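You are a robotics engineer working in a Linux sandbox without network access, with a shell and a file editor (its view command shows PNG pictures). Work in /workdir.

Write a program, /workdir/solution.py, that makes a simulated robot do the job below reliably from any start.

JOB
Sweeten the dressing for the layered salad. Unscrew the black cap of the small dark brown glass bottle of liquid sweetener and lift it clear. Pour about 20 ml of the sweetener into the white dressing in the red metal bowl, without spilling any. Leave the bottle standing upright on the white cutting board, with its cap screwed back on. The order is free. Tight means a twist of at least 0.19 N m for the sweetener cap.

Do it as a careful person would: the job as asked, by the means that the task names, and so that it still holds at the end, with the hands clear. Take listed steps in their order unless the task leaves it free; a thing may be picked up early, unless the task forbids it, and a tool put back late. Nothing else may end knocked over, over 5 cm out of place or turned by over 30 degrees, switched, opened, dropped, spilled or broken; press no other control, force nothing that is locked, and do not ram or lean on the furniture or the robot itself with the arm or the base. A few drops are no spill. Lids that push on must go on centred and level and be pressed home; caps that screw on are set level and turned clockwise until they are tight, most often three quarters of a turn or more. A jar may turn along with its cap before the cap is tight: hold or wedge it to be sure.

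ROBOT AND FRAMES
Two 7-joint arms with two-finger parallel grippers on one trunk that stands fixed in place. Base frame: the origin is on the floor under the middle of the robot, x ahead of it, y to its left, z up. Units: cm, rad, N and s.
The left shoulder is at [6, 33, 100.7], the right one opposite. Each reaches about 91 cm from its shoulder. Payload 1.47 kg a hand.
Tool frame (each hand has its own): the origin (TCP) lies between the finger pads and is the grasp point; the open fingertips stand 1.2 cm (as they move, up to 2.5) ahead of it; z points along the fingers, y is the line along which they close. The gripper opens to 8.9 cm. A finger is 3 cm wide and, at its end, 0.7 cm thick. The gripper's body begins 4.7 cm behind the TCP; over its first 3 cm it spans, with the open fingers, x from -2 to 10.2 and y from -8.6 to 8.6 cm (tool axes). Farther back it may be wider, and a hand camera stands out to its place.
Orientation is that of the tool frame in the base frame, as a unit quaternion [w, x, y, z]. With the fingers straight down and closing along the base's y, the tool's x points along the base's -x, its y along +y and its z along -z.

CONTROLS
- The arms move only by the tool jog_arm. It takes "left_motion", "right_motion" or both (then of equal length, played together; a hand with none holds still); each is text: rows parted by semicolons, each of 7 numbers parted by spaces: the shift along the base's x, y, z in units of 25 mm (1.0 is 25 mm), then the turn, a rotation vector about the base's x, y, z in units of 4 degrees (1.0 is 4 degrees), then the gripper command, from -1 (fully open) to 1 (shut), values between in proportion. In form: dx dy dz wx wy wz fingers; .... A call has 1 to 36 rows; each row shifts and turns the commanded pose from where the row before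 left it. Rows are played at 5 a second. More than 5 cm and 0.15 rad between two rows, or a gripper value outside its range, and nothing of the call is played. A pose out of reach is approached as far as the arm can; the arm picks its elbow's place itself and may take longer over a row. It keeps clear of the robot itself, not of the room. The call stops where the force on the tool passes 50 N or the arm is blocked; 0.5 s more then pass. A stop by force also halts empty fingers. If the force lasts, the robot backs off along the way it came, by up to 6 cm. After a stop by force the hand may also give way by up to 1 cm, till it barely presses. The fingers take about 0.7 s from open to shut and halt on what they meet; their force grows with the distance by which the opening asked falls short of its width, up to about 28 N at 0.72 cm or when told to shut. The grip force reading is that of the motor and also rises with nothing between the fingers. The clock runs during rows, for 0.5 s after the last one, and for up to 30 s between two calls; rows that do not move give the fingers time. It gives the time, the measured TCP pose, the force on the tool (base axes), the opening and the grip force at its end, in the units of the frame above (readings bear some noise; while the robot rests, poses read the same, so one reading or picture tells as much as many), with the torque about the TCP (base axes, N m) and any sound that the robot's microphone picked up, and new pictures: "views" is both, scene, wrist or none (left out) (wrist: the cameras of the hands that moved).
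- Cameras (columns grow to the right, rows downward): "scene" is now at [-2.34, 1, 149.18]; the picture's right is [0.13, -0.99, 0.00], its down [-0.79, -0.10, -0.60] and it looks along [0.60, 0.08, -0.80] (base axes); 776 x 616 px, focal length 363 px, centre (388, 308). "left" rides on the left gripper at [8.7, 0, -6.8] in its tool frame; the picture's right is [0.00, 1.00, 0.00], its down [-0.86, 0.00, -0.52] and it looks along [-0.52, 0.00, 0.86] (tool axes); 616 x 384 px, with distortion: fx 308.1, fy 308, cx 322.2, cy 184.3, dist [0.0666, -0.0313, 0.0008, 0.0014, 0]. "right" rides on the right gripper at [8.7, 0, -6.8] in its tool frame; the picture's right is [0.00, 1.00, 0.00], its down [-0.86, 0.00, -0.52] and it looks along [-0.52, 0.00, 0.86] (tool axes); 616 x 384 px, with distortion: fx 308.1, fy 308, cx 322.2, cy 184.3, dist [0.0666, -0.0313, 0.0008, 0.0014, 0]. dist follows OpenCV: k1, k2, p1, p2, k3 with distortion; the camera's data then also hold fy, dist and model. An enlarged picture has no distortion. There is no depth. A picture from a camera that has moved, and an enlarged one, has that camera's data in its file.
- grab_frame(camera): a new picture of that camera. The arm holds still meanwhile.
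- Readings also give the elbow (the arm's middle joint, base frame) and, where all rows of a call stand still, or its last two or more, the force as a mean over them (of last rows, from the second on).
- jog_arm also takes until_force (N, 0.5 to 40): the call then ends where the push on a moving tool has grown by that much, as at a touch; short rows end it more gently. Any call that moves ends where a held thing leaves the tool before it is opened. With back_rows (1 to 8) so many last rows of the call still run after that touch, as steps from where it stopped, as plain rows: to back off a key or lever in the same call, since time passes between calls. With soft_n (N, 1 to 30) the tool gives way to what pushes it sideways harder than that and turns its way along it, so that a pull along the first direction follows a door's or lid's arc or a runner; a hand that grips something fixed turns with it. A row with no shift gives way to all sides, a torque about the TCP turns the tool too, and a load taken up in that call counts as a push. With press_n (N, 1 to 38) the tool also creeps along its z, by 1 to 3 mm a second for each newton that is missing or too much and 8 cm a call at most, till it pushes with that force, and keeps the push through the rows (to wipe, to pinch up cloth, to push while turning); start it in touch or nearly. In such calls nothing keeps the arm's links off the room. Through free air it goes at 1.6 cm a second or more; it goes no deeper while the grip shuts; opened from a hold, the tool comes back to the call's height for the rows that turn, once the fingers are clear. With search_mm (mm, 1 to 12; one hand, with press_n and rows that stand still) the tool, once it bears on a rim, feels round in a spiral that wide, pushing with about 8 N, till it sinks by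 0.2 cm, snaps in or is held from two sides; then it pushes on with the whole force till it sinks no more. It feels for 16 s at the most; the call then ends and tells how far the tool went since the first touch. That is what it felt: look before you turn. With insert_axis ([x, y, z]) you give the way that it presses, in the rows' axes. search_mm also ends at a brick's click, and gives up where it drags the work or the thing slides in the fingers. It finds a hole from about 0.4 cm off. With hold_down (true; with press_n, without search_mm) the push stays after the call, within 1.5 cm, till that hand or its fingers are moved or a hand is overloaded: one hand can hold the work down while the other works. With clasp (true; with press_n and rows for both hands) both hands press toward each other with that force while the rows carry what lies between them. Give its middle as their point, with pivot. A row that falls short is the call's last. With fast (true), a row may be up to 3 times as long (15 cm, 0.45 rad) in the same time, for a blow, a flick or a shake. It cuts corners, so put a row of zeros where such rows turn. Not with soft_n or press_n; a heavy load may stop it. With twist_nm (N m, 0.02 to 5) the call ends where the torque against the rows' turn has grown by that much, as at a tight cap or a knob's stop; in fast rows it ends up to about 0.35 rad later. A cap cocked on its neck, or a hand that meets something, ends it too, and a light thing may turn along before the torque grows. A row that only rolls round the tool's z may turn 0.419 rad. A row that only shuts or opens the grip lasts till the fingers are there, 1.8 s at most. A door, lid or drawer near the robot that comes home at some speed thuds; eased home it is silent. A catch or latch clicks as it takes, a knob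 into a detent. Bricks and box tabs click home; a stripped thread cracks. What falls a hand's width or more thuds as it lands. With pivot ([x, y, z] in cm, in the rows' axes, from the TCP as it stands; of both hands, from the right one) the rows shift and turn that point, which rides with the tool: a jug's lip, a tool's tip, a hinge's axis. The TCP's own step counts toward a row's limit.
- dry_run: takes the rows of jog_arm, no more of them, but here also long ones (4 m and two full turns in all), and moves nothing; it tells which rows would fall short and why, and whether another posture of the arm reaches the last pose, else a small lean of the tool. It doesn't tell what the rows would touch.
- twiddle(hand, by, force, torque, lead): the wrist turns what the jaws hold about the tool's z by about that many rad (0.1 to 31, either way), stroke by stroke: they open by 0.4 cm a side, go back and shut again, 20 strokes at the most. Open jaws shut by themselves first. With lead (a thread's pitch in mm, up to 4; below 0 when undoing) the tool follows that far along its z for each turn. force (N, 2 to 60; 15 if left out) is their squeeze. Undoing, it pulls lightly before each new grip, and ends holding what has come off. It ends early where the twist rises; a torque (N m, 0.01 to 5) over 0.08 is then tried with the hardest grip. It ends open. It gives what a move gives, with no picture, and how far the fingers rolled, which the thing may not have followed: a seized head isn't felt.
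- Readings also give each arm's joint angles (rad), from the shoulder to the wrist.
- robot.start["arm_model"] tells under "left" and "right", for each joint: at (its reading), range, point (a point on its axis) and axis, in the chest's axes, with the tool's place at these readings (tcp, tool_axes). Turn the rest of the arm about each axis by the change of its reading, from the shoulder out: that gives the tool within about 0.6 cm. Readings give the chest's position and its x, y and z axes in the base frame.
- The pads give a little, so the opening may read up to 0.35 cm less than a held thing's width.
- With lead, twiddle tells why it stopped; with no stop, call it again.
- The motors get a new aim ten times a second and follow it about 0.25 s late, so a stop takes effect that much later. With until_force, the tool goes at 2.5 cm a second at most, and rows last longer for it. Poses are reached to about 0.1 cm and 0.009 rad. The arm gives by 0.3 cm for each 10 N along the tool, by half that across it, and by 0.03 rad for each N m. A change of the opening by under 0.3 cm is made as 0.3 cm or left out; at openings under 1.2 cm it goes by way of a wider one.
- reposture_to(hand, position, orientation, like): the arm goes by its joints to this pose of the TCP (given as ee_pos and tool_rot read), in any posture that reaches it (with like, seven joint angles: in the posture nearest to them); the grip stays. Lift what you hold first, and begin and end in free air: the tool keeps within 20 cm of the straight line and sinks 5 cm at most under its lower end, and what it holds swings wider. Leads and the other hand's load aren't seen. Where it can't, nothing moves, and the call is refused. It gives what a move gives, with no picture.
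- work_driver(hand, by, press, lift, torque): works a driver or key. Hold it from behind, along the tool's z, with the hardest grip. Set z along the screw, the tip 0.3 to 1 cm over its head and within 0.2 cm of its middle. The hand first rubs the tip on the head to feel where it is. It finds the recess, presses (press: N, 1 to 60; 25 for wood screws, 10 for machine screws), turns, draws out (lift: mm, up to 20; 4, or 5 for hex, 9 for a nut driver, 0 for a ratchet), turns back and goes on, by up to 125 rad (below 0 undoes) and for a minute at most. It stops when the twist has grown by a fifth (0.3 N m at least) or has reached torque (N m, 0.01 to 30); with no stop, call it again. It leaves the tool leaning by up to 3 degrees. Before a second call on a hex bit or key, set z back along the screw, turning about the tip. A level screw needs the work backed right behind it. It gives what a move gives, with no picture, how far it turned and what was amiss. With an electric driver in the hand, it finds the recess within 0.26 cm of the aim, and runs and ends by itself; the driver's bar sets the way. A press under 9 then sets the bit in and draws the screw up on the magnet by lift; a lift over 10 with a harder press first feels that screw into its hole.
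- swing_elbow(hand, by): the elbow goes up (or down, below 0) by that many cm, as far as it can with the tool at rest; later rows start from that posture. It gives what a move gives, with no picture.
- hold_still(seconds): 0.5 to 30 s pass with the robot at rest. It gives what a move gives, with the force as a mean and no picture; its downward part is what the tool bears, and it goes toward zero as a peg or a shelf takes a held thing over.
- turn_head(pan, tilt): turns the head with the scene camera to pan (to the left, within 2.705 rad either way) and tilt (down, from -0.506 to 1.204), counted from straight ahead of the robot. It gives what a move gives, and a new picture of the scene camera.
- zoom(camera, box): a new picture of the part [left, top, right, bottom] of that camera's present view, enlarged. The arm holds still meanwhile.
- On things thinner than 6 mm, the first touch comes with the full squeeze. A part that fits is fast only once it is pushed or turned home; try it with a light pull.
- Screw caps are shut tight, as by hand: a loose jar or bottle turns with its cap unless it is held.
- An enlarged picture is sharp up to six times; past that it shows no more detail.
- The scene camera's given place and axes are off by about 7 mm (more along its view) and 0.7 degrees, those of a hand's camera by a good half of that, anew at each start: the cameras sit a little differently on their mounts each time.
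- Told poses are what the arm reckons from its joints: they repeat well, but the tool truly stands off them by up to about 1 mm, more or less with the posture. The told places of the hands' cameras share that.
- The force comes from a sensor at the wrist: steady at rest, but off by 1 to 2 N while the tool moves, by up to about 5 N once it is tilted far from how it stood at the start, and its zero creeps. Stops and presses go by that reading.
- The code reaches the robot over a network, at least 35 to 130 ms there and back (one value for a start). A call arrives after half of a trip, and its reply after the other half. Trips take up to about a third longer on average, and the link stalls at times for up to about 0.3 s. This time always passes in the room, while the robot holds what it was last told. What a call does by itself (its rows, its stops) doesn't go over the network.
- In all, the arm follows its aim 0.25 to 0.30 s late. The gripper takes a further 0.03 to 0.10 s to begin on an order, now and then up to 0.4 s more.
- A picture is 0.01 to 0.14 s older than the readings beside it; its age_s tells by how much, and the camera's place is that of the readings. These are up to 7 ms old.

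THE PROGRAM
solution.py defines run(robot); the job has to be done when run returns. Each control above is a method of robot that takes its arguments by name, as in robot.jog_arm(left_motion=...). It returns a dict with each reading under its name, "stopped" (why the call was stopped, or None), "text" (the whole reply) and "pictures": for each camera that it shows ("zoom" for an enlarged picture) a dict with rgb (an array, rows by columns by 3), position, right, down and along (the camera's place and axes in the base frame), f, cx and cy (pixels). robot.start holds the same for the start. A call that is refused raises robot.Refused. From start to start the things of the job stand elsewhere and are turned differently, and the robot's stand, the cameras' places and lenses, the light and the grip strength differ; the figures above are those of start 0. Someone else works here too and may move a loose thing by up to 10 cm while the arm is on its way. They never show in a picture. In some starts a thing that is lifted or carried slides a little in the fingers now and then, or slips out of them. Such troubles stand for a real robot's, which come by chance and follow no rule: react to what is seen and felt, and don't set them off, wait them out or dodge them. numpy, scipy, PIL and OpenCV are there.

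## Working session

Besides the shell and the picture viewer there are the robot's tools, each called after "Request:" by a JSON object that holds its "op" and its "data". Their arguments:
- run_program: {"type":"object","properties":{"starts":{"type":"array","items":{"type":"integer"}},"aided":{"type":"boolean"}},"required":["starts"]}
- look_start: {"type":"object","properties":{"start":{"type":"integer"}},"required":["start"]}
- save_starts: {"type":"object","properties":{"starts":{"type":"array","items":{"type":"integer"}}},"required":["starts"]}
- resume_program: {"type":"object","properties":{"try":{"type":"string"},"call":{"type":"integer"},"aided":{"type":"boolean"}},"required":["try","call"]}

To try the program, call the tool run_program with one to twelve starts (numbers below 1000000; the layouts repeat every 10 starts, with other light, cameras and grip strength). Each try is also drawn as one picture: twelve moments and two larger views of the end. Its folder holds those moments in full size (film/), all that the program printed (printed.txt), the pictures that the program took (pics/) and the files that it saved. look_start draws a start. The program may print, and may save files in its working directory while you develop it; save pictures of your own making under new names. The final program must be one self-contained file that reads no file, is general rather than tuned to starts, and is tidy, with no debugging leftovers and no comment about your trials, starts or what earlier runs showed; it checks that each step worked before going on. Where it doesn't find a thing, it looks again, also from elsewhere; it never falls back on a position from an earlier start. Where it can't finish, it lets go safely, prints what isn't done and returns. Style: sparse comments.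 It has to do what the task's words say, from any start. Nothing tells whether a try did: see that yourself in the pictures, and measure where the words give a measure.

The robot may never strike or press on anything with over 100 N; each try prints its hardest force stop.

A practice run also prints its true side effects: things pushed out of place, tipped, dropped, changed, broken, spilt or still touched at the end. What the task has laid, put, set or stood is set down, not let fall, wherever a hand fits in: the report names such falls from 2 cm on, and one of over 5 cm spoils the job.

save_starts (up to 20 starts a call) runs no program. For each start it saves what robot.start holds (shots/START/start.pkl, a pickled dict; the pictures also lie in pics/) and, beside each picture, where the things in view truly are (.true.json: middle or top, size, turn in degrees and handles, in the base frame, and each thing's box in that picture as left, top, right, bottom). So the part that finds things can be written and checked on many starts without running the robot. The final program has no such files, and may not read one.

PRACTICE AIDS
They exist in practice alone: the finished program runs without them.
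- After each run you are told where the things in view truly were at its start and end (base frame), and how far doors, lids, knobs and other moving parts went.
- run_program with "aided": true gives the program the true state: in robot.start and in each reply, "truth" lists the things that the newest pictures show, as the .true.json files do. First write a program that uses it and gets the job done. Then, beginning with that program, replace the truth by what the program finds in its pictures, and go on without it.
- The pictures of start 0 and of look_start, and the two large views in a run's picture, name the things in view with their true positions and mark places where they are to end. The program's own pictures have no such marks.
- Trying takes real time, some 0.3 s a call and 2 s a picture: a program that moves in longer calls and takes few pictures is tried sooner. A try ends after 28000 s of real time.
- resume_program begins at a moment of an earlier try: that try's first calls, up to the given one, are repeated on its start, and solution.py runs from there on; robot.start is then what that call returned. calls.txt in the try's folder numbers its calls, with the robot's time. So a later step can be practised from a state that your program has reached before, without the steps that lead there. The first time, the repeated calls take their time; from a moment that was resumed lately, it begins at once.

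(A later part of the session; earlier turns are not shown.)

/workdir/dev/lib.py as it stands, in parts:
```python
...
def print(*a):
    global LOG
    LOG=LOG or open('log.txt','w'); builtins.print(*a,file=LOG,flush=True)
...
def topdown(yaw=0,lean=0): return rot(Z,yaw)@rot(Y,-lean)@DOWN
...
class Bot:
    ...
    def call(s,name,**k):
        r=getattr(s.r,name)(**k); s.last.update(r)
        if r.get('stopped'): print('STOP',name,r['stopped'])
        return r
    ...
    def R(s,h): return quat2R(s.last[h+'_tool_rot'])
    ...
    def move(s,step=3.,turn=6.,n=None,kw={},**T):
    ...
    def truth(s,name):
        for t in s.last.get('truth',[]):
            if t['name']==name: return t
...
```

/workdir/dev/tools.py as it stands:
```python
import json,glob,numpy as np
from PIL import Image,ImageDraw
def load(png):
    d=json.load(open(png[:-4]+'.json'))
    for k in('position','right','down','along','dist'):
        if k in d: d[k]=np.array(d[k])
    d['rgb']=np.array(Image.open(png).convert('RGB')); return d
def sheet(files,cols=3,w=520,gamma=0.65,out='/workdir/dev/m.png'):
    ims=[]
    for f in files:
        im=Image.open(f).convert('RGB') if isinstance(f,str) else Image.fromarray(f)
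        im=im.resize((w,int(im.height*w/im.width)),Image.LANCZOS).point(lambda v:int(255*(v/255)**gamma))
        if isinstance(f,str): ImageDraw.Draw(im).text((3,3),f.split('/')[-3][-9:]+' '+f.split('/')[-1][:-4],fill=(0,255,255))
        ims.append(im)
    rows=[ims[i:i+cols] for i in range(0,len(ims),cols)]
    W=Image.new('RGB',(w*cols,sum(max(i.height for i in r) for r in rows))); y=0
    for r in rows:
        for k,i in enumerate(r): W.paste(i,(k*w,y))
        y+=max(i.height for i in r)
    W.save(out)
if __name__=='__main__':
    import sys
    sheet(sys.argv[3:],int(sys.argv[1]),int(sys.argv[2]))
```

```bash
cd /workdir; cat >> dev/tools.py <<'E'
def obs(d):
    import pickle,cv2
    o=pickle.load(open(d+'/obs.pkl','rb'))
    for x in o:
        p=x['pic']; p['rgb']=cv2.imdecode(p['png'],1)
        for k in('position','right','down','along'): p[k]=np.array(p[k])
    return o
E
python3 - <<'E'
import re
s=open('/workdir/dev/tools.py').read()
a=s.index("if __name__"); b=s.index("def obs(d)")
open('/workdir/dev/tools.py','w').write(s[:a]+s[b:]+s[a:b])
E
cd dev; python3 - <<'E'
from tools import *
o=obs('../runs/015_start20')
print([(x['tag'],x['pic']['rgb'].shape[1]) for x in o]); print({k:v for k,v in o[4]['pic'].items() if k not in('rgb','png')})
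ims=[x['pic']['rgb'] for x in o if x['tag'] in('ref','refz')]+[x['pic']['rgb'] for x in o if x['tag'] in('back','backz')]
ims+=[x['pic']['rgb'] for x in o if x['tag'] in('hover','near','pre')]
sheet(ims,3,560)
E
```

```text
[('park', 776), ('parkz', 776), ('hover', 616), ('near', 616), ('grip', 616), ('work', 616), ('pre', 616), ('rgrip', 616), ('regrip', 616), ('ref', 616), ('ref', 616), ('refz', 616), ('bowl', 776), ('over', 616), ('over', 776), ('t45', 616), ('t45', 776), ('p76', 616), ('q76', 616), ('p78', 616), ('q78', 616), ('p80', 616), ('q80', 616), ('p82', 616), ('q82', 616), ('p84', 616), ('q84', 616), ('p86', 616), ('q86', 616), ('t86', 616), ('back', 616), ('back', 616), ('backz', 616), ('tight', 616), ('tight', 616), ('board', 776), ('board', 616), ('above', 616), ('above', 776), ('end', 616), ('end', 776)]
{'position': array([ 44.74,   5.42, 104.74]), 'right': array([ 6.650e-01,  7.469e-01, -5.000e-04]), 'down': array([ 0.4128, -0.367 ,  0.8336]), 'along': array([ 0.6224, -0.5545, -0.5523]), 'f': 308.1, 'cx': 322.2, 'cy': 184.3, 'fy': 308.0, 'dist': array([ 0.0666, -0.0313,  0.0008,  0.0014,  0.    ]), 'model': 'radial', 'age_s': 0.04}
```

View /workdir/dev/m.png

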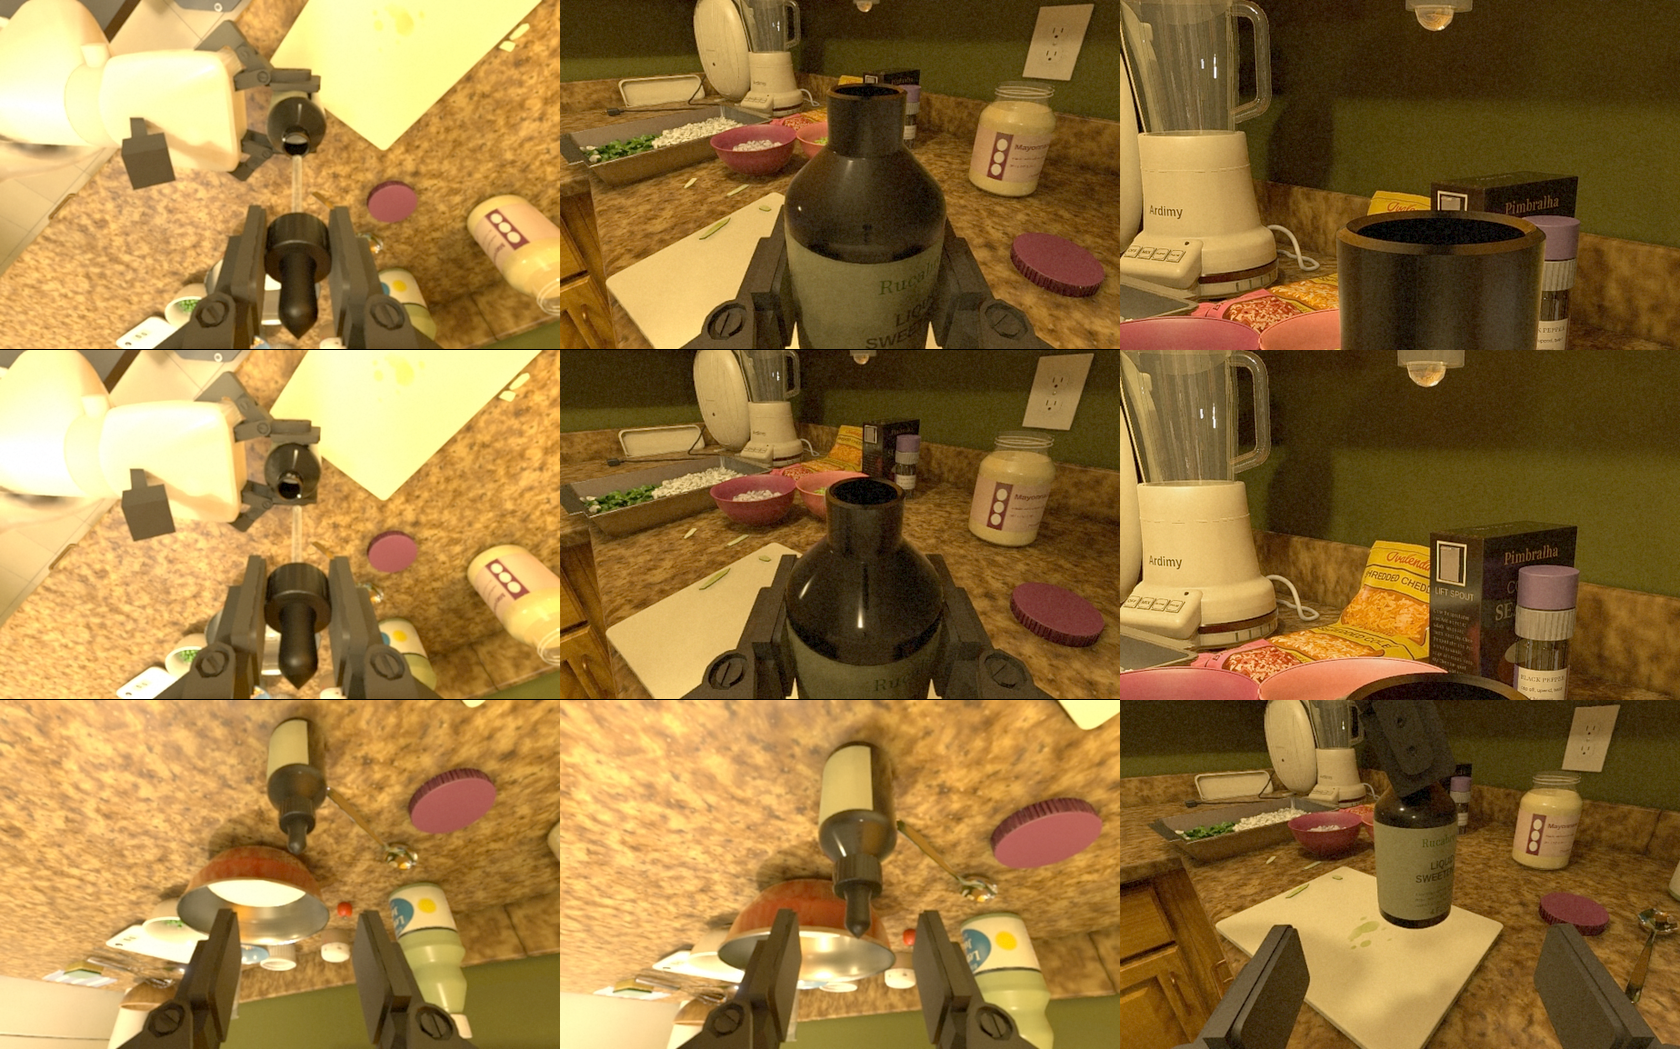

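```bash
cd /workdir; grep -n twiddle runs/015_start21/calls.txt runs/015_start27/calls.txt; grep -E "^(in|touch|seat|tight)" runs/015_start2[17]/log.txt; cat > dev/e9.py <<'E'
def head(r): return r['text'].split('time_s')[0][:300].replace('\n',' ')+' // '+r['text'].split('head pan, tilt')[1].split(']',1)[1].replace('\n',' ')[:120]
def run(robot):
    b=Bot(robot); b.g['left']=b.g['right']=1.
    b.call('grab_frame',camera='right')
    def st(tag):
        B,C=b.truth('sweetener bottle'),b.truth('sweetener cap')
        print(tag,'t%.0f'%b.last['time_s'],b.p('left'),'w',b.last['left_width'],'F',b.last['left_force'],'T',b.last['left_torque'],'gap',(np.array(C['centre'])-B['centre']).round(2),C['yaw'],C['tilt'],B['yaw'],B['tilt'])
    def tw(by,**k):
        r=b.call('twiddle',hand='left',by=by,force=28,lead=3*np.sign(by),**k); print(head(r)); st('tw'); return r
    st('start')
    tw(3,torque=0.3); tw(3,torque=0.45)
    tw(-10); 
    p=b.p('left'); R=topdown(-42)
    b.move(left=(p+1.5*Z,None)); b.move(left=(p+1.5*Z,R),turn=8); st('up')
    b.move(left=(p-2*Z,R),step=.2,kw=dict(until_force=2.5)); st('touch')
    r=b.call('jog_arm',left_motion='; '.join(['0 0 0 0 0 0 1']*3),press_n=5,search_mm=5); st('search')
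    for i in range(12):
        r=tw(0.6,torque=0.3)
        if r['stopped']: break
E
cat dev/lib.py dev/e9.py > solution.py
```

```text
runs/015_start21/calls.txt:25:25 56.5 s twiddle
runs/015_start21/calls.txt:73:73 125.5 s twiddle
runs/015_start27/calls.txt:25:25 56.3 s twiddle
runs/015_start27/calls.txt:73:73 125.4 s twiddle
runs/015_start21/log.txt:in       t=102 | l w2.66 f28 [-0.  -0.   2.8] y7 t0 | r w4.74 f27 [0.7 0.1 0.3] y-3 t1
runs/015_start21/log.txt:touch    t=104 | l w2.66 f28 [-0.1  0.1  2.8] y7 t0 | r w4.74 f27 [0.8 0.1 0.2] y-3 t1
runs/015_start21/log.txt:seat     t=111 | l w2.66 f28 [-0.  -0.   2.9] y7 t1 | r w4.74 f27 [0.8 0.1 0.2] y-3 t1
runs/015_start21/log.txt:tight    t=126 | l w4.03 f0 [0.  0.1 2.9] y-153 t1 | r w4.74 f27 [0.7 0.1 0.3] y-3 t1
runs/015_start27/log.txt:in       t=100 | l w2.72 f28 [-0.1  0.   2.9] y9 t0 | r w4.76 f27 [1.2 0.  0.5] y0 t1
runs/015_start27/log.txt:touch    t=103 | l w2.72 f28 [-0.1 -0.   2.9] y9 t0 | r w4.76 f27 [ 1.2 -0.   0.4] y0 t1
runs/015_start27/log.txt:seat     t=110 | l w2.72 f28 [-0.1  0.1  2.9] y9 t1 | r w4.76 f27 [ 1.2 -0.   0.4] y-1 t1
runs/015_start27/log.txt:tight    t=125 | l w4.05 f0 [ 0.  -0.   2.9] y137 t1 | r w4.76 f27 [ 1.2 -0.1  0.4] y-1 t1
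```

Request:
{"op": "resume_program", "data": {"try": "015_start21", "call": 73, "aided": true}}

```text
start 21: the program ran to its end; ended at 227 s after 10 calls; force stops 0; side effects: sweetener is still touched; picture: runs/016_start21/film.png
truly, at the start (base frame, cm): sweetener bottle middle [53.0, 3.0, 96.5], turned 0.0 degrees; steel bowl middle [66.2, -13.0, 95.8], turned 7.0 degrees; cutting board middle [46.1, 28.4, 91.9], turned 12.0 degrees; sweetener cap middle [53.0, 3.0, 99.1], turned 0.0 degrees
truly, at the end (base frame, cm): sweetener bottle middle [42.0, 7.8, 108.1], turned -3.0 degrees; steel bowl middle [66.2, -13.0, 95.8], turned 7.0 degrees; cutting board middle [46.1, 28.4, 91.9], turned 12.0 degrees; sweetener cap middle [42.0, 7.8, 111.0], turned 98.0 degrees; jar lid middle [69.5, 11.0, 92.2], turned 0.0 degrees; spoon middle [68.5, 2.5, 92.3], turned 4.0 degrees; measure drawer middle [53.0, -2.5, 75.4], slid to 0.0 (shut 0.0, open 38.0); lettuce scrap middle [57.7, 35.3, 91.5], turned 30.0 degrees; lettuce scrap middle [57.0, 37.0, 91.5], turned 100.0 degrees; lettuce scrap middle [43.5, 42.0, 92.5], turned 25.0 degrees; lettuce scrap middle [50.2, 42.0, 92.5], turned 110.0 degrees
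truly, parts that move: measure drawer slides from 0 (shut) to 380 (open) mm: 0 at the start, 0 to 0 on the way, 0 at the end; timer dial turns from 0 (shut) to 355 (open) degrees: 0 at the start, 0 to 0 on the way, 0 at the end
```

```bash
cd /workdir; d=$(ls -d runs/* | tail -1); grep -v '^STOP\|^$\|^SHORT' $d/log.txt | cut -c1-250
```

```text
start t126 [ 41.91   7.72 114.09] w 4.03 F [0.0, 0.2, 0.3] T [-0.04, 0.0, 0.0] gap [ 0.  -0.1  2.8] -153.0 1 -3.0 1
 //  fingers rolled: 0.332 strokes: 2 stopped: the twist at the wrist rose to the torque asked for
tw t139 [ 41.9    7.72 114.07] w 4.11 F [-0.1, 0.3, -0.2] T [-0.03, -0.02, 0.0] gap [ 0.  -0.1  2.8] -175.0 1 -3.0 1
 //  fingers rolled: 1.449 strokes: 3 stopped: the twist at the wrist rose to the torque asked for
tw t155 [ 41.91   7.75 114.07] w 4.11 F [0.1, 0.5, 0.1] T [-0.07, 0.02, -0.01] gap [ 0.  -0.1  2.7] 97.0 1 -3.0 1
 //  fingers rolled: -6.65 strokes: 4 stopped: it has come off its thread and is still held
tw t186 [ 41.85   7.71 114.96] w 2.74 F [-0.1, 0.2, -0.2] T [-0.04, -0.02, 0.0] gap [-0.1 -0.1  3.4] 115.0 1 -3.0 1
up t188 [ 41.91   7.74 116.56] w 2.74 F [-0.1, 0.3, -0.5] T [-0.04, -0.02, 0.0] gap [-0.1 -0.1  5.1] 140.0 0 -3.0 1
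touch t192 [ 41.9    7.69 114.22] w 2.74 F [0.6, -0.1, -0.3] T [-0.02, -0.07, -0.01] gap [-0.1  0.   2.9] 140.0 1 -3.0 1
search t209 [ 41.85   8.14 114.19] w 2.74 F [-1.0, -7.7, 4.7] T [-0.15, -0.11, -0.01] gap [0. 0. 3.] 140.0 0 -3.0 1
 //  fingers rolled: 0.593 strokes: 1
tw t214 [ 41.97   8.56 113.78] w 4.07 F [-0.1, 0.1, -0.3] T [-0.02, -0.02, 0.0] gap [-0.1  0.   2.9] 105.0 1 -3.0 1
 //  fingers rolled: 0.017 strokes: 2 stopped: the twist at the wrist rose to the torque asked for
tw t227 [ 41.88   8.62 113.8 ] w 4.11 F [-0.2, 0.0, -0.4] T [0.01, -0.03, -0.01] gap [0.  0.  2.9] 98.0 0 -3.0 0
```

```bash
cd /workdir; cat > dev/e9.py <<'E'
def head(r): return r['text'].split('time_s')[0][:300].replace('\n',' ')+' // '+r['text'].split('head pan, tilt')[1].split(']',1)[1].replace('\n',' ')[:120]
def run(robot):
    b=Bot(robot); b.g['left']=b.g['right']=1.
    b.call('grab_frame',camera='right')
    def st(tag):
        B,C=b.truth('sweetener bottle'),b.truth('sweetener cap')
        print(tag,b.p('left'),'w',b.last['left_width'],'F',b.last['left_force'],'T',b.last['left_torque'],'gap',(np.array(C['centre'])-B['centre']).round(2),C['yaw'],C['tilt'],B['yaw'],B['tilt'],'j7 %.1f'%b.last['left_joint angles'][6],b.R('left')[:2,2].round(3))
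    st('start'); p=b.p('left')
    for k in range(1,22):
        b.move(left=(p-0.3*k/24*Z,topdown(-42-15*k)),n=2,kw=dict(twist_nm=0.3)); st('%d'%(15*k))
        if abs(b.last['left_torque'][2])>.4: break
E
cat dev/lib.py dev/e9.py > solution.py
```

```text
(no output)
```

Request:
{"op": "resume_program", "data": {"try": "015_start21", "call": 72, "aided": true}}

```text
start 21: the program crashed; ended at 133 s after 22 calls; force stops 0; side effects: sweetener is still touched; sweetener/cap is still touched; picture: runs/017_start21/film.png
truly, at the start (base frame, cm): sweetener bottle middle [53.0, 3.0, 96.5], turned 0.0 degrees; steel bowl middle [66.2, -13.0, 95.8], turned 7.0 degrees; cutting board middle [46.1, 28.4, 91.9], turned 12.0 degrees; sweetener cap middle [53.0, 3.0, 99.1], turned 0.0 degrees
truly, at the end (base frame, cm): sweetener bottle middle [42.0, 7.6, 108.3], turned -8.0 degrees; steel bowl middle [66.2, -13.0, 95.8], turned 7.0 degrees; cutting board middle [46.1, 28.4, 91.9], turned 12.0 degrees; sweetener cap middle [42.0, 7.6, 111.0], turned 102.0 degrees; jar lid middle [69.5, 11.0, 92.2], turned 0.0 degrees; spoon middle [68.5, 2.5, 92.3], turned 4.0 degrees; measure drawer middle [53.0, -2.5, 75.4], slid to 0.0 (shut 0.0, open 38.0); lettuce scrap middle [57.7, 35.3, 91.5], turned 30.0 degrees; lettuce scrap middle [57.0, 37.0, 91.5], turned 100.0 degrees; lettuce scrap middle [43.5, 42.0, 92.5], turned 25.0 degrees; lettuce scrap middle [50.2, 42.0, 92.5], turned 110.0 degrees
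truly, parts that move: measure drawer slides from 0 (shut) to 380 (open) mm: 0 at the start, 0 to 0 on the way, 0 at the end; timer dial turns from 0 (shut) to 355 (open) degrees: 0 at the start, 0 to 0 on the way, 0 at the end
Traceback (most recent call last):
  File "solution.py", line 100, in run
    b.move(left=(p-0.3*k/24*Z,topdown(-42-15*k)),n=2,kw=dict(twist_nm=0.3)); st('%d'%(15*k))
    ~~~~~~^^^^^^^^^^^^^^^^^^^^^^^^^^^^^^^^^^^^^^^^^^^^^^^^^^^^^^^^^^^^^^^^^
  File "solution.py", line 66, in move
    r=s.call('jog_arm',**{h+'_motion':'; '.join(v[i:i+36]) for h,v in rows.items()},**kw)
  File "solution.py", line 43, in call
    r=getattr(s.r,name)(**k); s.last.update(r)
Refused: row 1 steps farther than a row can; nothing moved
```

```bash
cd /workdir; d=$(ls -d runs/* | tail -1); grep -v '^$\|^SHORT' $d/log.txt | cut -c1-200
```

```text
start [ 41.87   7.73 114.26] w 2.66 F [0.9, 0.3, 1.4] T [0.0, 0.0, -0.01] gap [-0.1  0.   2.9] 7.0 1 -3.0 1 j7 3.1 [0.008 0.01 ]
15 [ 41.91   7.76 114.15] w 2.66 F [0.2, 0.3, -0.2] T [0.27, -0.23, 0.03] gap [-0.1 -0.1  2.9] -8.0 1 -3.0 1 j7 2.8 [0.    0.004]
30 [ 41.86   7.74 114.17] w 2.66 F [1.7, 2.3, -2.3] T [0.41, -0.35, 0.04] gap [0.  0.  2.9] -22.0 1 -3.0 1 j7 2.6 [ 0.002 -0.001]
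45 [ 41.9    7.76 114.23] w 2.66 F [1.6, 1.6, -4.4] T [0.3, -0.33, 0.07] gap [0.  0.  2.9] -38.0 0 -3.0 1 j7 2.3 [0.001 0.004]
60 [ 41.94   7.71 114.21] w 2.66 F [1.8, 2.5, -4.4] T [0.24, -0.31, 0.04] gap [-0.1  0.   2.9] -53.0 0 -3.0 1 j7 2.0 [-0.    -0.003]
75 [ 41.86   7.78 114.21] w 2.66 F [2.8, 1.4, -3.9] T [0.13, -0.43, 0.13] gap [-0.1 -0.1  2.9] -68.0 0 -3.0 1 j7 1.8 [-0.006 -0.006]
90 [ 41.86   7.72 114.22] w 2.66 F [2.5, 1.3, -4.0] T [0.02, -0.24, 0.04] gap [-0.1  0.   2.9] -83.0 1 -3.0 1 j7 1.5 [-0.002 -0.001]
STOP jog_arm stopped in row 2 (left hand): the torque grew by the amount asked; the commanded pose is now the measured one
105 [ 41.83   7.65 114.1 ] w 2.66 F [0.4, 1.0, -2.1] T [0.17, -0.19, -0.05] gap [-0.1  0.   2.8] -91.0 1 -4.0 1 j7 1.4 [-0.004 -0.006]
STOP jog_arm stopped in row 2 (left hand): the torque grew by the amount asked; the commanded pose is now the measured one
120 [ 41.86   7.66 114.09] w 2.66 F [0.1, -0.4, -1.9] T [0.18, -0.16, -0.06] gap [0.  0.  2.8] -98.0 1 -4.0 1 j7 1.2 [-0.008 -0.002]
STOP jog_arm stopped in row 2 (left hand): the torque grew by the amount asked; the commanded pose is now the measured one
135 [ 41.8    7.7  114.05] w 2.66 F [-0.8, -0.1, -1.7] T [0.25, -0.09, -0.13] gap [-0.1 -0.1  2.8] -125.0 2 -5.0 2 j7 0.8 [-0.006  0.002]
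STOP jog_arm stopped in row 2 (left hand): the torque grew by the amount asked; the commanded pose is now the measured one
150 [ 41.87   7.74 114.08] w 2.66 F [-1.0, 0.6, -2.2] T [0.24, -0.25, -0.07] gap [-0.1  0.   2.8] -142.0 2 -5.0 2 j7 0.5 [-0.013  0.009]
STOP jog_arm stopped in row 2 (left hand): the torque grew by the amount asked; the commanded pose is now the measured one
165 [ 41.88   7.77 114.06] w 2.66 F [-0.2, 0.2, -1.6] T [0.21, -0.2, -0.03] gap [-0.1  0.   2.7] -144.0 2 -5.0 2 j7 0.4 [-0.011  0.007]
STOP jog_arm stopped in row 2 (left hand): the torque grew by the amount asked; the commanded pose is now the measured one
180 [ 41.87   7.75 114.1 ] w 2.66 F [-0.6, 0.8, -2.2] T [0.25, -0.25, -0.1] gap [0.  0.  2.8] -172.0 2 -6.0 2 j7 -0.0 [-0.002  0.013]
STOP jog_arm stopped in row 2 (left hand): the torque grew by the amount asked; the commanded pose is now the measured one
195 [ 41.92   7.78 114.  ] w 2.66 F [-0.1, 0.2, -2.1] T [0.23, -0.28, -0.04] gap [-0.1  0.   2.7] -174.0 2 -6.0 2 j7 -0.1 [-0.     0.011]
STOP jog_arm stopped in row 2 (left hand): the torque grew by the amount asked; the commanded pose is now the measured one
210 [ 41.89   7.8  114.03] w 2.66 F [0.4, 1.0, -1.1] T [0.0, -0.11, -0.14] gap [-0.1  0.   2.7] 160.0 2 -6.0 2 j7 -0.5 [0.007 0.007]
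STOP jog_arm stopped in row 2 (left hand): the torque grew by the amount asked; the commanded pose is now the measured one
225 [ 41.97   7.81 114.03] w 2.66 F [-0.4, 0.5, -1.3] T [-0.03, -0.2, -0.11] gap [-0.1  0.   2.7] 155.0 1 -7.0 1 j7 -0.6 [0.003 0.008]
240 [ 41.99   7.8  114.07] w 2.74 F [1.5, 2.0, -1.4] T [0.15, -0.43, 0.12] gap [0.  0.1 2.7] 127.0 1 -7.0 1 j7 -1.1 [0.007 0.001]
STOP jog_arm stopped in row 2 (left hand): the torque grew by the amount asked; the commanded pose is now the measured one
255 [ 41.92   7.7  113.99] w 2.74 F [-0.2, 0.8, -2.1] T [0.08, -0.3, 0.04] gap [0.  0.  2.7] 112.0 1 -7.0 1 j7 -1.4 [ 0.007 -0.   ]
STOP jog_arm stopped in row 2 (left hand): the torque grew by the amount asked; the commanded pose is now the measured one
270 [ 41.96   7.68 114.02] w 2.66 F [-0.4, 0.6, -1.3] T [-0.09, -0.16, -0.22] gap [0.  0.  2.7] 110.0 1 -7.0 1 j7 -1.4 [ 0.003 -0.01 ]
STOP jog_arm stopped in row 2 (left hand): the torque grew by the amount asked; the commanded pose is now the measured one
285 [ 41.98   7.68 114.01] w 2.66 F [-0.8, 0.7, -0.4] T [-0.07, -0.21, -0.26] gap [0.  0.  2.7] 107.0 1 -7.0 1 j7 -1.5 [ 0.004 -0.011]
STOP jog_arm stopped in row 2 (left hand): the torque grew by the amount asked; the commanded pose is now the measured one
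300 [ 42.02   7.68 114.02] w 2.66 F [-1.4, 1.6, -0.5] T [-0.05, -0.24, -0.29] gap [0.  0.  2.7] 102.0 0 -8.0 1 j7 -1.6 [ 0.001 -0.011]
```

```bash
cd /workdir/dev; python3 - <<'E'
from tools import *
import glob
ims=[]
O=[obs(d) for d in sorted(glob.glob('../runs/015*'))]
for o in O: ims+=[[x['pic']['rgb'] for x in o if x['tag']=='back'][1][:,170:480]]
for o in O: ims+=[[x['pic']['rgb'] for x in o if x['tag']=='near'][0][:,170:480]]
sheet(ims,5,310,gamma=0.8)
E
```

```text
(no output)
```

View /workdir/dev/m.png

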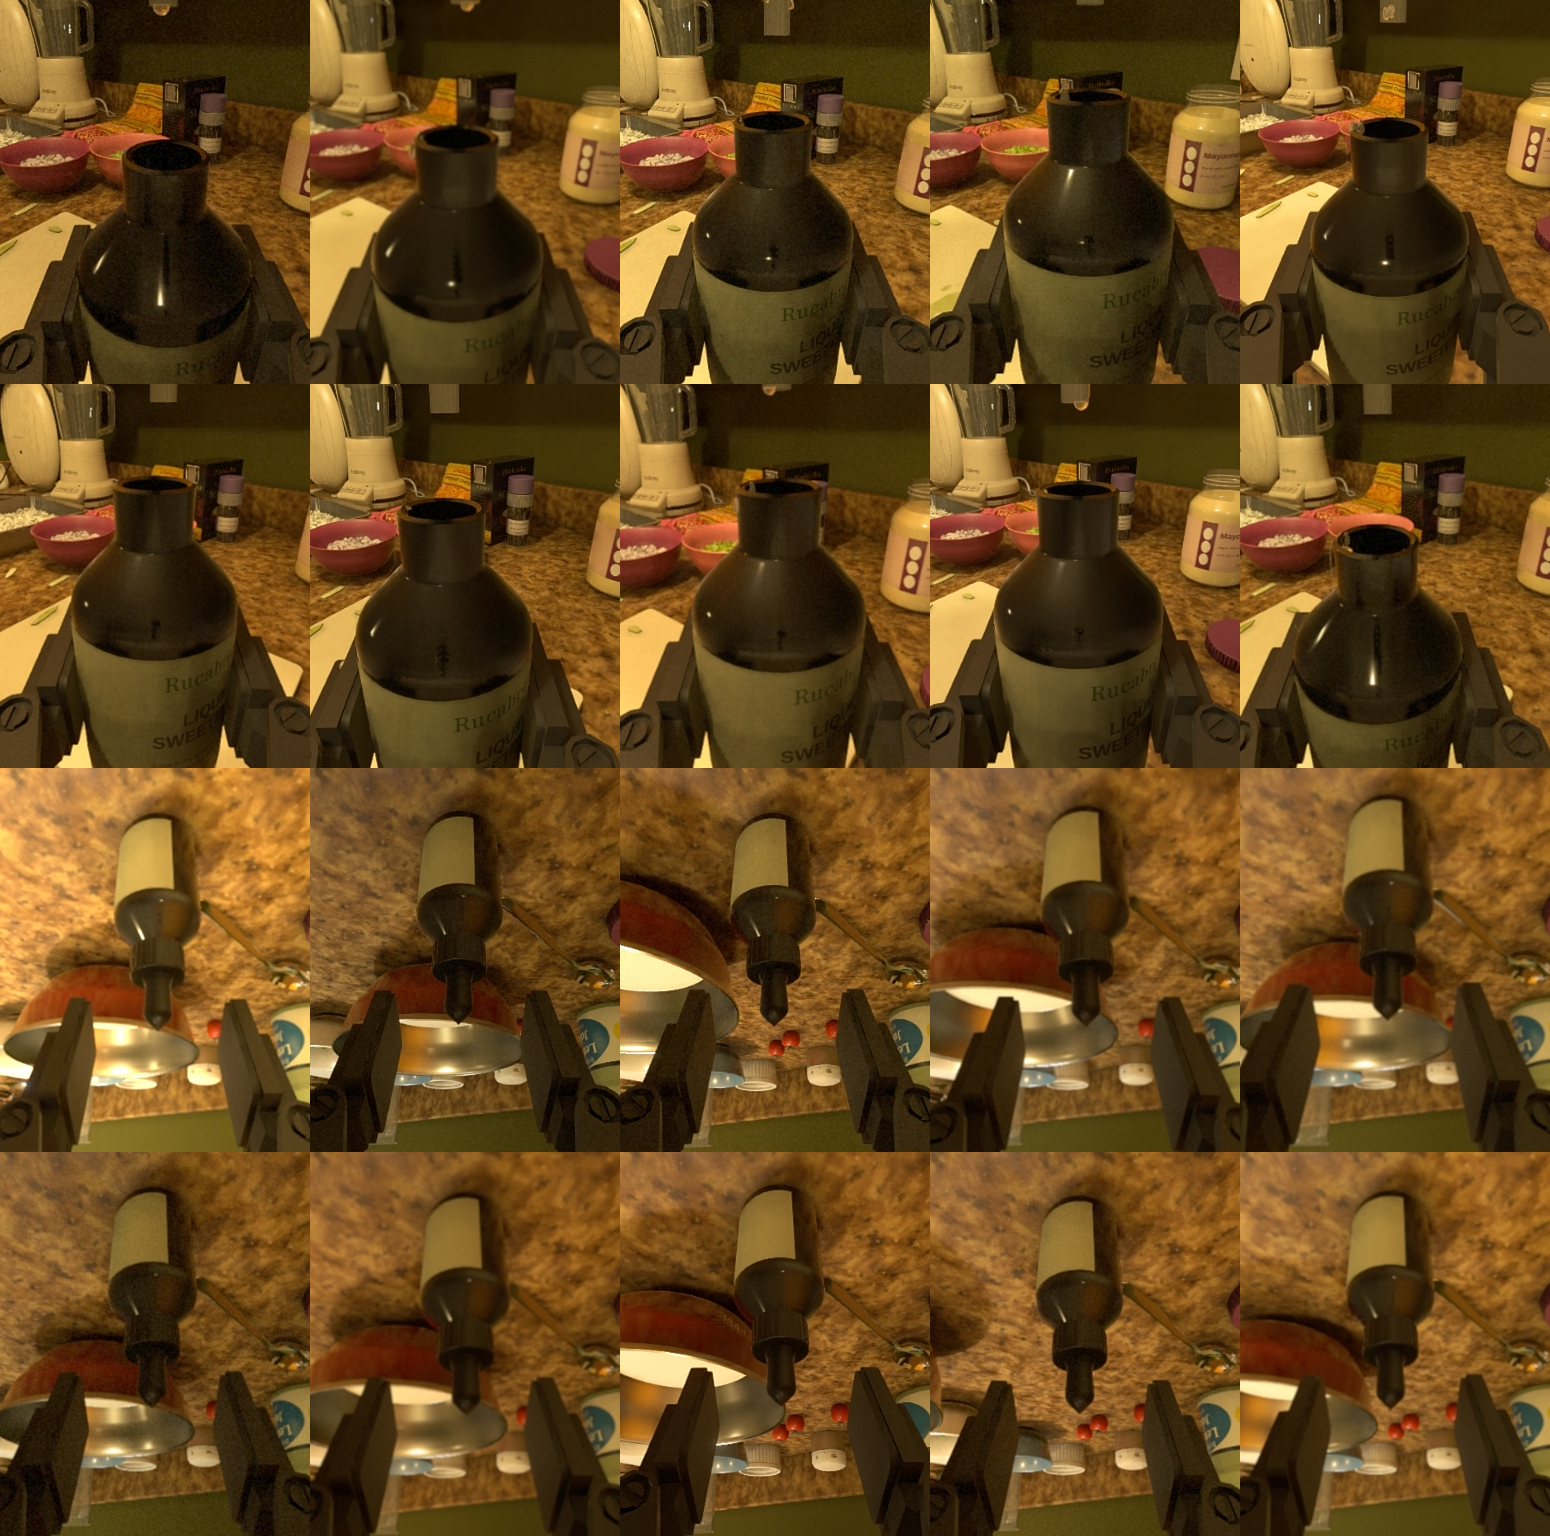

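```bash
cd /workdir/dev; cat > see0.py <<'E'
import cv2, numpy as np
from scipy.spatial.transform import Rotation
X,Y,Z=np.eye(3)
def project(pic, points):
    d = points - pic['position']
    depth = np.maximum(d @ pic['along'], 0.1)
    x, y = d @ pic['right'] / depth, d @ pic['down'] / depth
    if pic.get('dist') is not None:
        k1, k2, p1, p2, _ = pic['dist']
        r2 = np.minimum(x * x + y * y, 2)
        k = 1 + k1 * r2 + k2 * r2 * r2
        x, y = x * k + 2 * p1 * x * y + p2 * (r2 + 2 * x * x), y * k + p1 * (r2 + 2 * y * y) + 2 * p2 * x * y
    return np.stack([pic['cx'] + pic['f'] * x, pic['cy'] + pic.get('fy', pic['f']) * y], -1)
def sample(pic, layer, points):
    uv = project(pic, points).astype(np.float32)
    return cv2.remap(layer, uv, None, cv2.INTER_LINEAR, borderValue=(np.nan,)*4)
def shade(pic, blur=1.0):
    red = cv2.GaussianBlur(pic['rgb'][..., 0].astype(np.float32), (0, 0), blur)
    return np.log(red + 0.15 * red.mean())
def outline(profile, eye, count=60):
    away = np.hypot(eye[0], eye[1])
    h = np.linspace(profile[0][0], profile[-1][0], 120)
    r = np.interp(h, *np.transpose(profile))
    turn = np.linspace(0, np.pi, 40)
    ...
E
cat > see0.py <<'E'
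import cv2, numpy as np
from scipy.spatial.transform import Rotation
X,Y,Z=np.eye(3)
def project(pic, points):
    d = points - pic['position']
    depth = np.maximum(d @ pic['along'], 0.1)
    x, y = d @ pic['right'] / depth, d @ pic['down'] / depth
    if pic.get('dist') is not None:
        k1, k2, p1, p2, _ = pic['dist']
        r2 = np.minimum(x * x + y * y, 2)
        k = 1 + k1 * r2 + k2 * r2 * r2
        x, y = x * k + 2 * p1 * x * y + p2 * (r2 + 2 * x * x), y * k + p1 * (r2 + 2 * y * y) + 2 * p2 * x * y
    return np.stack([pic['cx'] + pic['f'] * x, pic['cy'] + pic.get('fy', pic['f']) * y], -1)
def sample(pic, layer, points):
    uv = project(pic, points).astype(np.float32)
    return cv2.remap(layer, uv, None, cv2.INTER_LINEAR, borderValue=(np.nan,)*4)
def shade(pic, blur=1.0):
    red = cv2.GaussianBlur(pic['rgb'][..., 0].astype(np.float32), (0, 0), blur)
    return np.log(red + 0.15 * red.mean())
def outline(profile, eye, count=50):
    away, high = np.hypot(eye[0], eye[1]), eye[2]
    h = np.linspace(profile[0][0], profile[-1][0], 200)
    r = np.interp(h, *np.transpose(profile))
    ends = high + (h - high) * away / (away + np.outer([-1, 1], r))
    v = np.linspace(ends.min() + 1e-3, ends.max() - 1e-3, 500)
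    scale = np.clip((v[:, None] - high) / (h - high + 1e-9), 0.1, 10)
    x = away * (1 - 1 / scale)
    y = np.sqrt(np.maximum(r * r - x * x, 0))
    rows, ring = np.arange(len(v)), (y * scale).argmax(1)
    u = (y * scale)[rows, ring]
    v = v * away / np.hypot(away, high - h.mean())
    length = np.r_[0, np.cumsum(np.hypot(np.diff(u), np.diff(v)))]
    pick = np.searchsorted(length, np.linspace(0, length[-1], count)).clip(0, len(v) - 1)
    du, dv = np.gradient(u[pick]), np.gradient(v[pick])
    toward = np.array([eye[0], eye[1], 0]) / away
    across = np.cross(Z, toward)
    up = np.cross(eye - h.mean() * Z, across); up /= np.linalg.norm(up)
    norm = np.hypot(du, dv)[:, None] + 1e-9
    centre = np.outer(x[rows, ring][pick], toward) + np.outer(h[ring][pick], Z)
    side = np.outer(y[rows, ring][pick], across)
    points = np.vstack([centre + side, centre - side])
    normals = np.vstack([(np.outer(s * dv, across) - np.outer(du, up)) / norm for s in (1, -1)])
    return points, normals
def hole(r=0.87, h=10.1, n=20):
    a = np.arange(n) * 2 * np.pi / n
    ring = np.c_[np.cos(a), np.sin(a), 0 * a]
    return r * ring + h * Z, ring
GLASS=[(6.4,2.45),(6.6,2.45),(7.2,2.3),(7.9,1.7),(8.4,1.15),(8.5,1.1)]
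OPEN=GLASS+[(10.1,1.1)]
CAPPED=GLASS+[(8.6,1.4),(10.3,1.4),(10.32,.72),(11,.62),(12.4,.66),(12.9,.45),(13.1,0.05)]
PIV=8.0
def placed(points, poses, R0):
    turns = Rotation.from_rotvec(np.c_[poses[:, 3:5], np.zeros(len(poses))] @ R0.T).as_matrix() @ R0
    return poses[:, None, :3] + (points - PIV * Z) @ turns.transpose(0, 2, 1), turns
def edges(pic, profile, pose, R0):
    R = placed(Z[None], pose[None], R0)[1][0]
    return outline(profile, R.T @ (pic['position'] - pose[:3]) + PIV * Z)
def contrast(pic, layer, points, normals, poses, R0, gap):
    light, dark = (sample(pic, layer, placed(points + s * gap * normals, poses, R0)[0]) for s in (1, -1))
    return np.nan_to_num(np.tanh((light - dark) / 0.5)).mean(1)
def fit(pic, profile, pose, R0, spread, gaps=(0.4,0.06), rounds=14, n=500, extra=None):
    layer = shade(pic); rng = np.random.default_rng(0)
    cov = np.diag(np.square(spread)); floor=np.diag(np.square(spread))
    for gap in np.geomspace(*gaps, rounds):
        P,N = edges(pic, profile, pose, R0)
        if extra: P,N=np.vstack([P,extra[0]]),np.vstack([N,extra[1]])
        poses = rng.multivariate_normal(pose, cov, n)
        s = contrast(pic, layer, P, N, poses, R0, gap)
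        best = poses[np.argsort(s)[-n // 16:]]
        cov = (best - pose).T @ (best - pose) / len(best) + floor * (0.05*gap)**2
        pose = best.mean(0)
    return pose, s.max()
def overlay(pic, profile, pose, R0, sc=2, box=None):
    im=(255*(pic['rgb']/255)**.55).astype(np.uint8); im=cv2.resize(im,None,fx=sc,fy=sc,interpolation=cv2.INTER_CUBIC)
    P,N=edges(pic,profile,pose,R0)
    U=(project(pic,placed(P,pose[None],R0)[0][0])+.5)*sc; V=(project(pic,placed(P+.1*N,pose[None],R0)[0][0])+.5)*sc
    for u,v in zip(U,V): cv2.line(im,tuple(map(int,u)),tuple(map(int,v)),(0,255,255),1)
    c=U.mean(0).astype(int); w=int(np.ptp(U,axis=0).max()*.62)
    return im[max(0,c[1]-w):c[1]+w,max(0,c[0]-w):c[0]+w]
E
cat > t1.py <<'E'
from tools import *; from see0 import *; import glob,time
O=[obs(d) for d in sorted(glob.glob('../runs/015*'))]
ims=[]
for o in O[2:5]:
    for tag,k,prof in(('ref',1,OPEN),('back',1,OPEN),('near',0,CAPPED)):
        x=[x for x in o if x['tag']==tag][k]; c=np.array(x['truth']['sweetener bottle']['centre'])+2.95*Z
        t=time.time(); p,s=fit(x['pic'],prof,np.r_[c,0,0],np.eye(3),[.4,.4,.4,.03,.03])
        print(tag,(p[:3]-c).round(2),np.degrees(p[3:]).round(1),round(s,2),round(time.time()-t,2))
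        ims.append(overlay(x['pic'],prof,p,np.eye(3),3))
sheet(ims,3,520,gamma=1)
E
python3 t1.py
```

```text
ref [ 0.4   0.47 -0.19] [ 1.1 -0.5] 0.73 0.23
back [ 0.41  0.43 -0.23] [ 5.6 -3.6] 0.69 0.19
near [ 0.46 -0.4  -0.47] [-0.4 -0.3] 0.68 0.17
ref [0.36 0.18 0.35] [ 1.7 -3.7] 0.71 0.16
back [0.27 0.14 0.34] [ 0.5 -1. ] 0.73 0.14
near [ 0.27 -0.1  -0.31] [1.6 1.5] 0.53 0.15
ref [0.64 0.84 0.17] [2.9 0.7] 0.72 0.11
back [0.49 0.85 0.1 ] [ 5.  -4.2] 0.67 0.09
near [-0.43  0.16 -0.51] [2.5 3. ] 0.52 0.09
```

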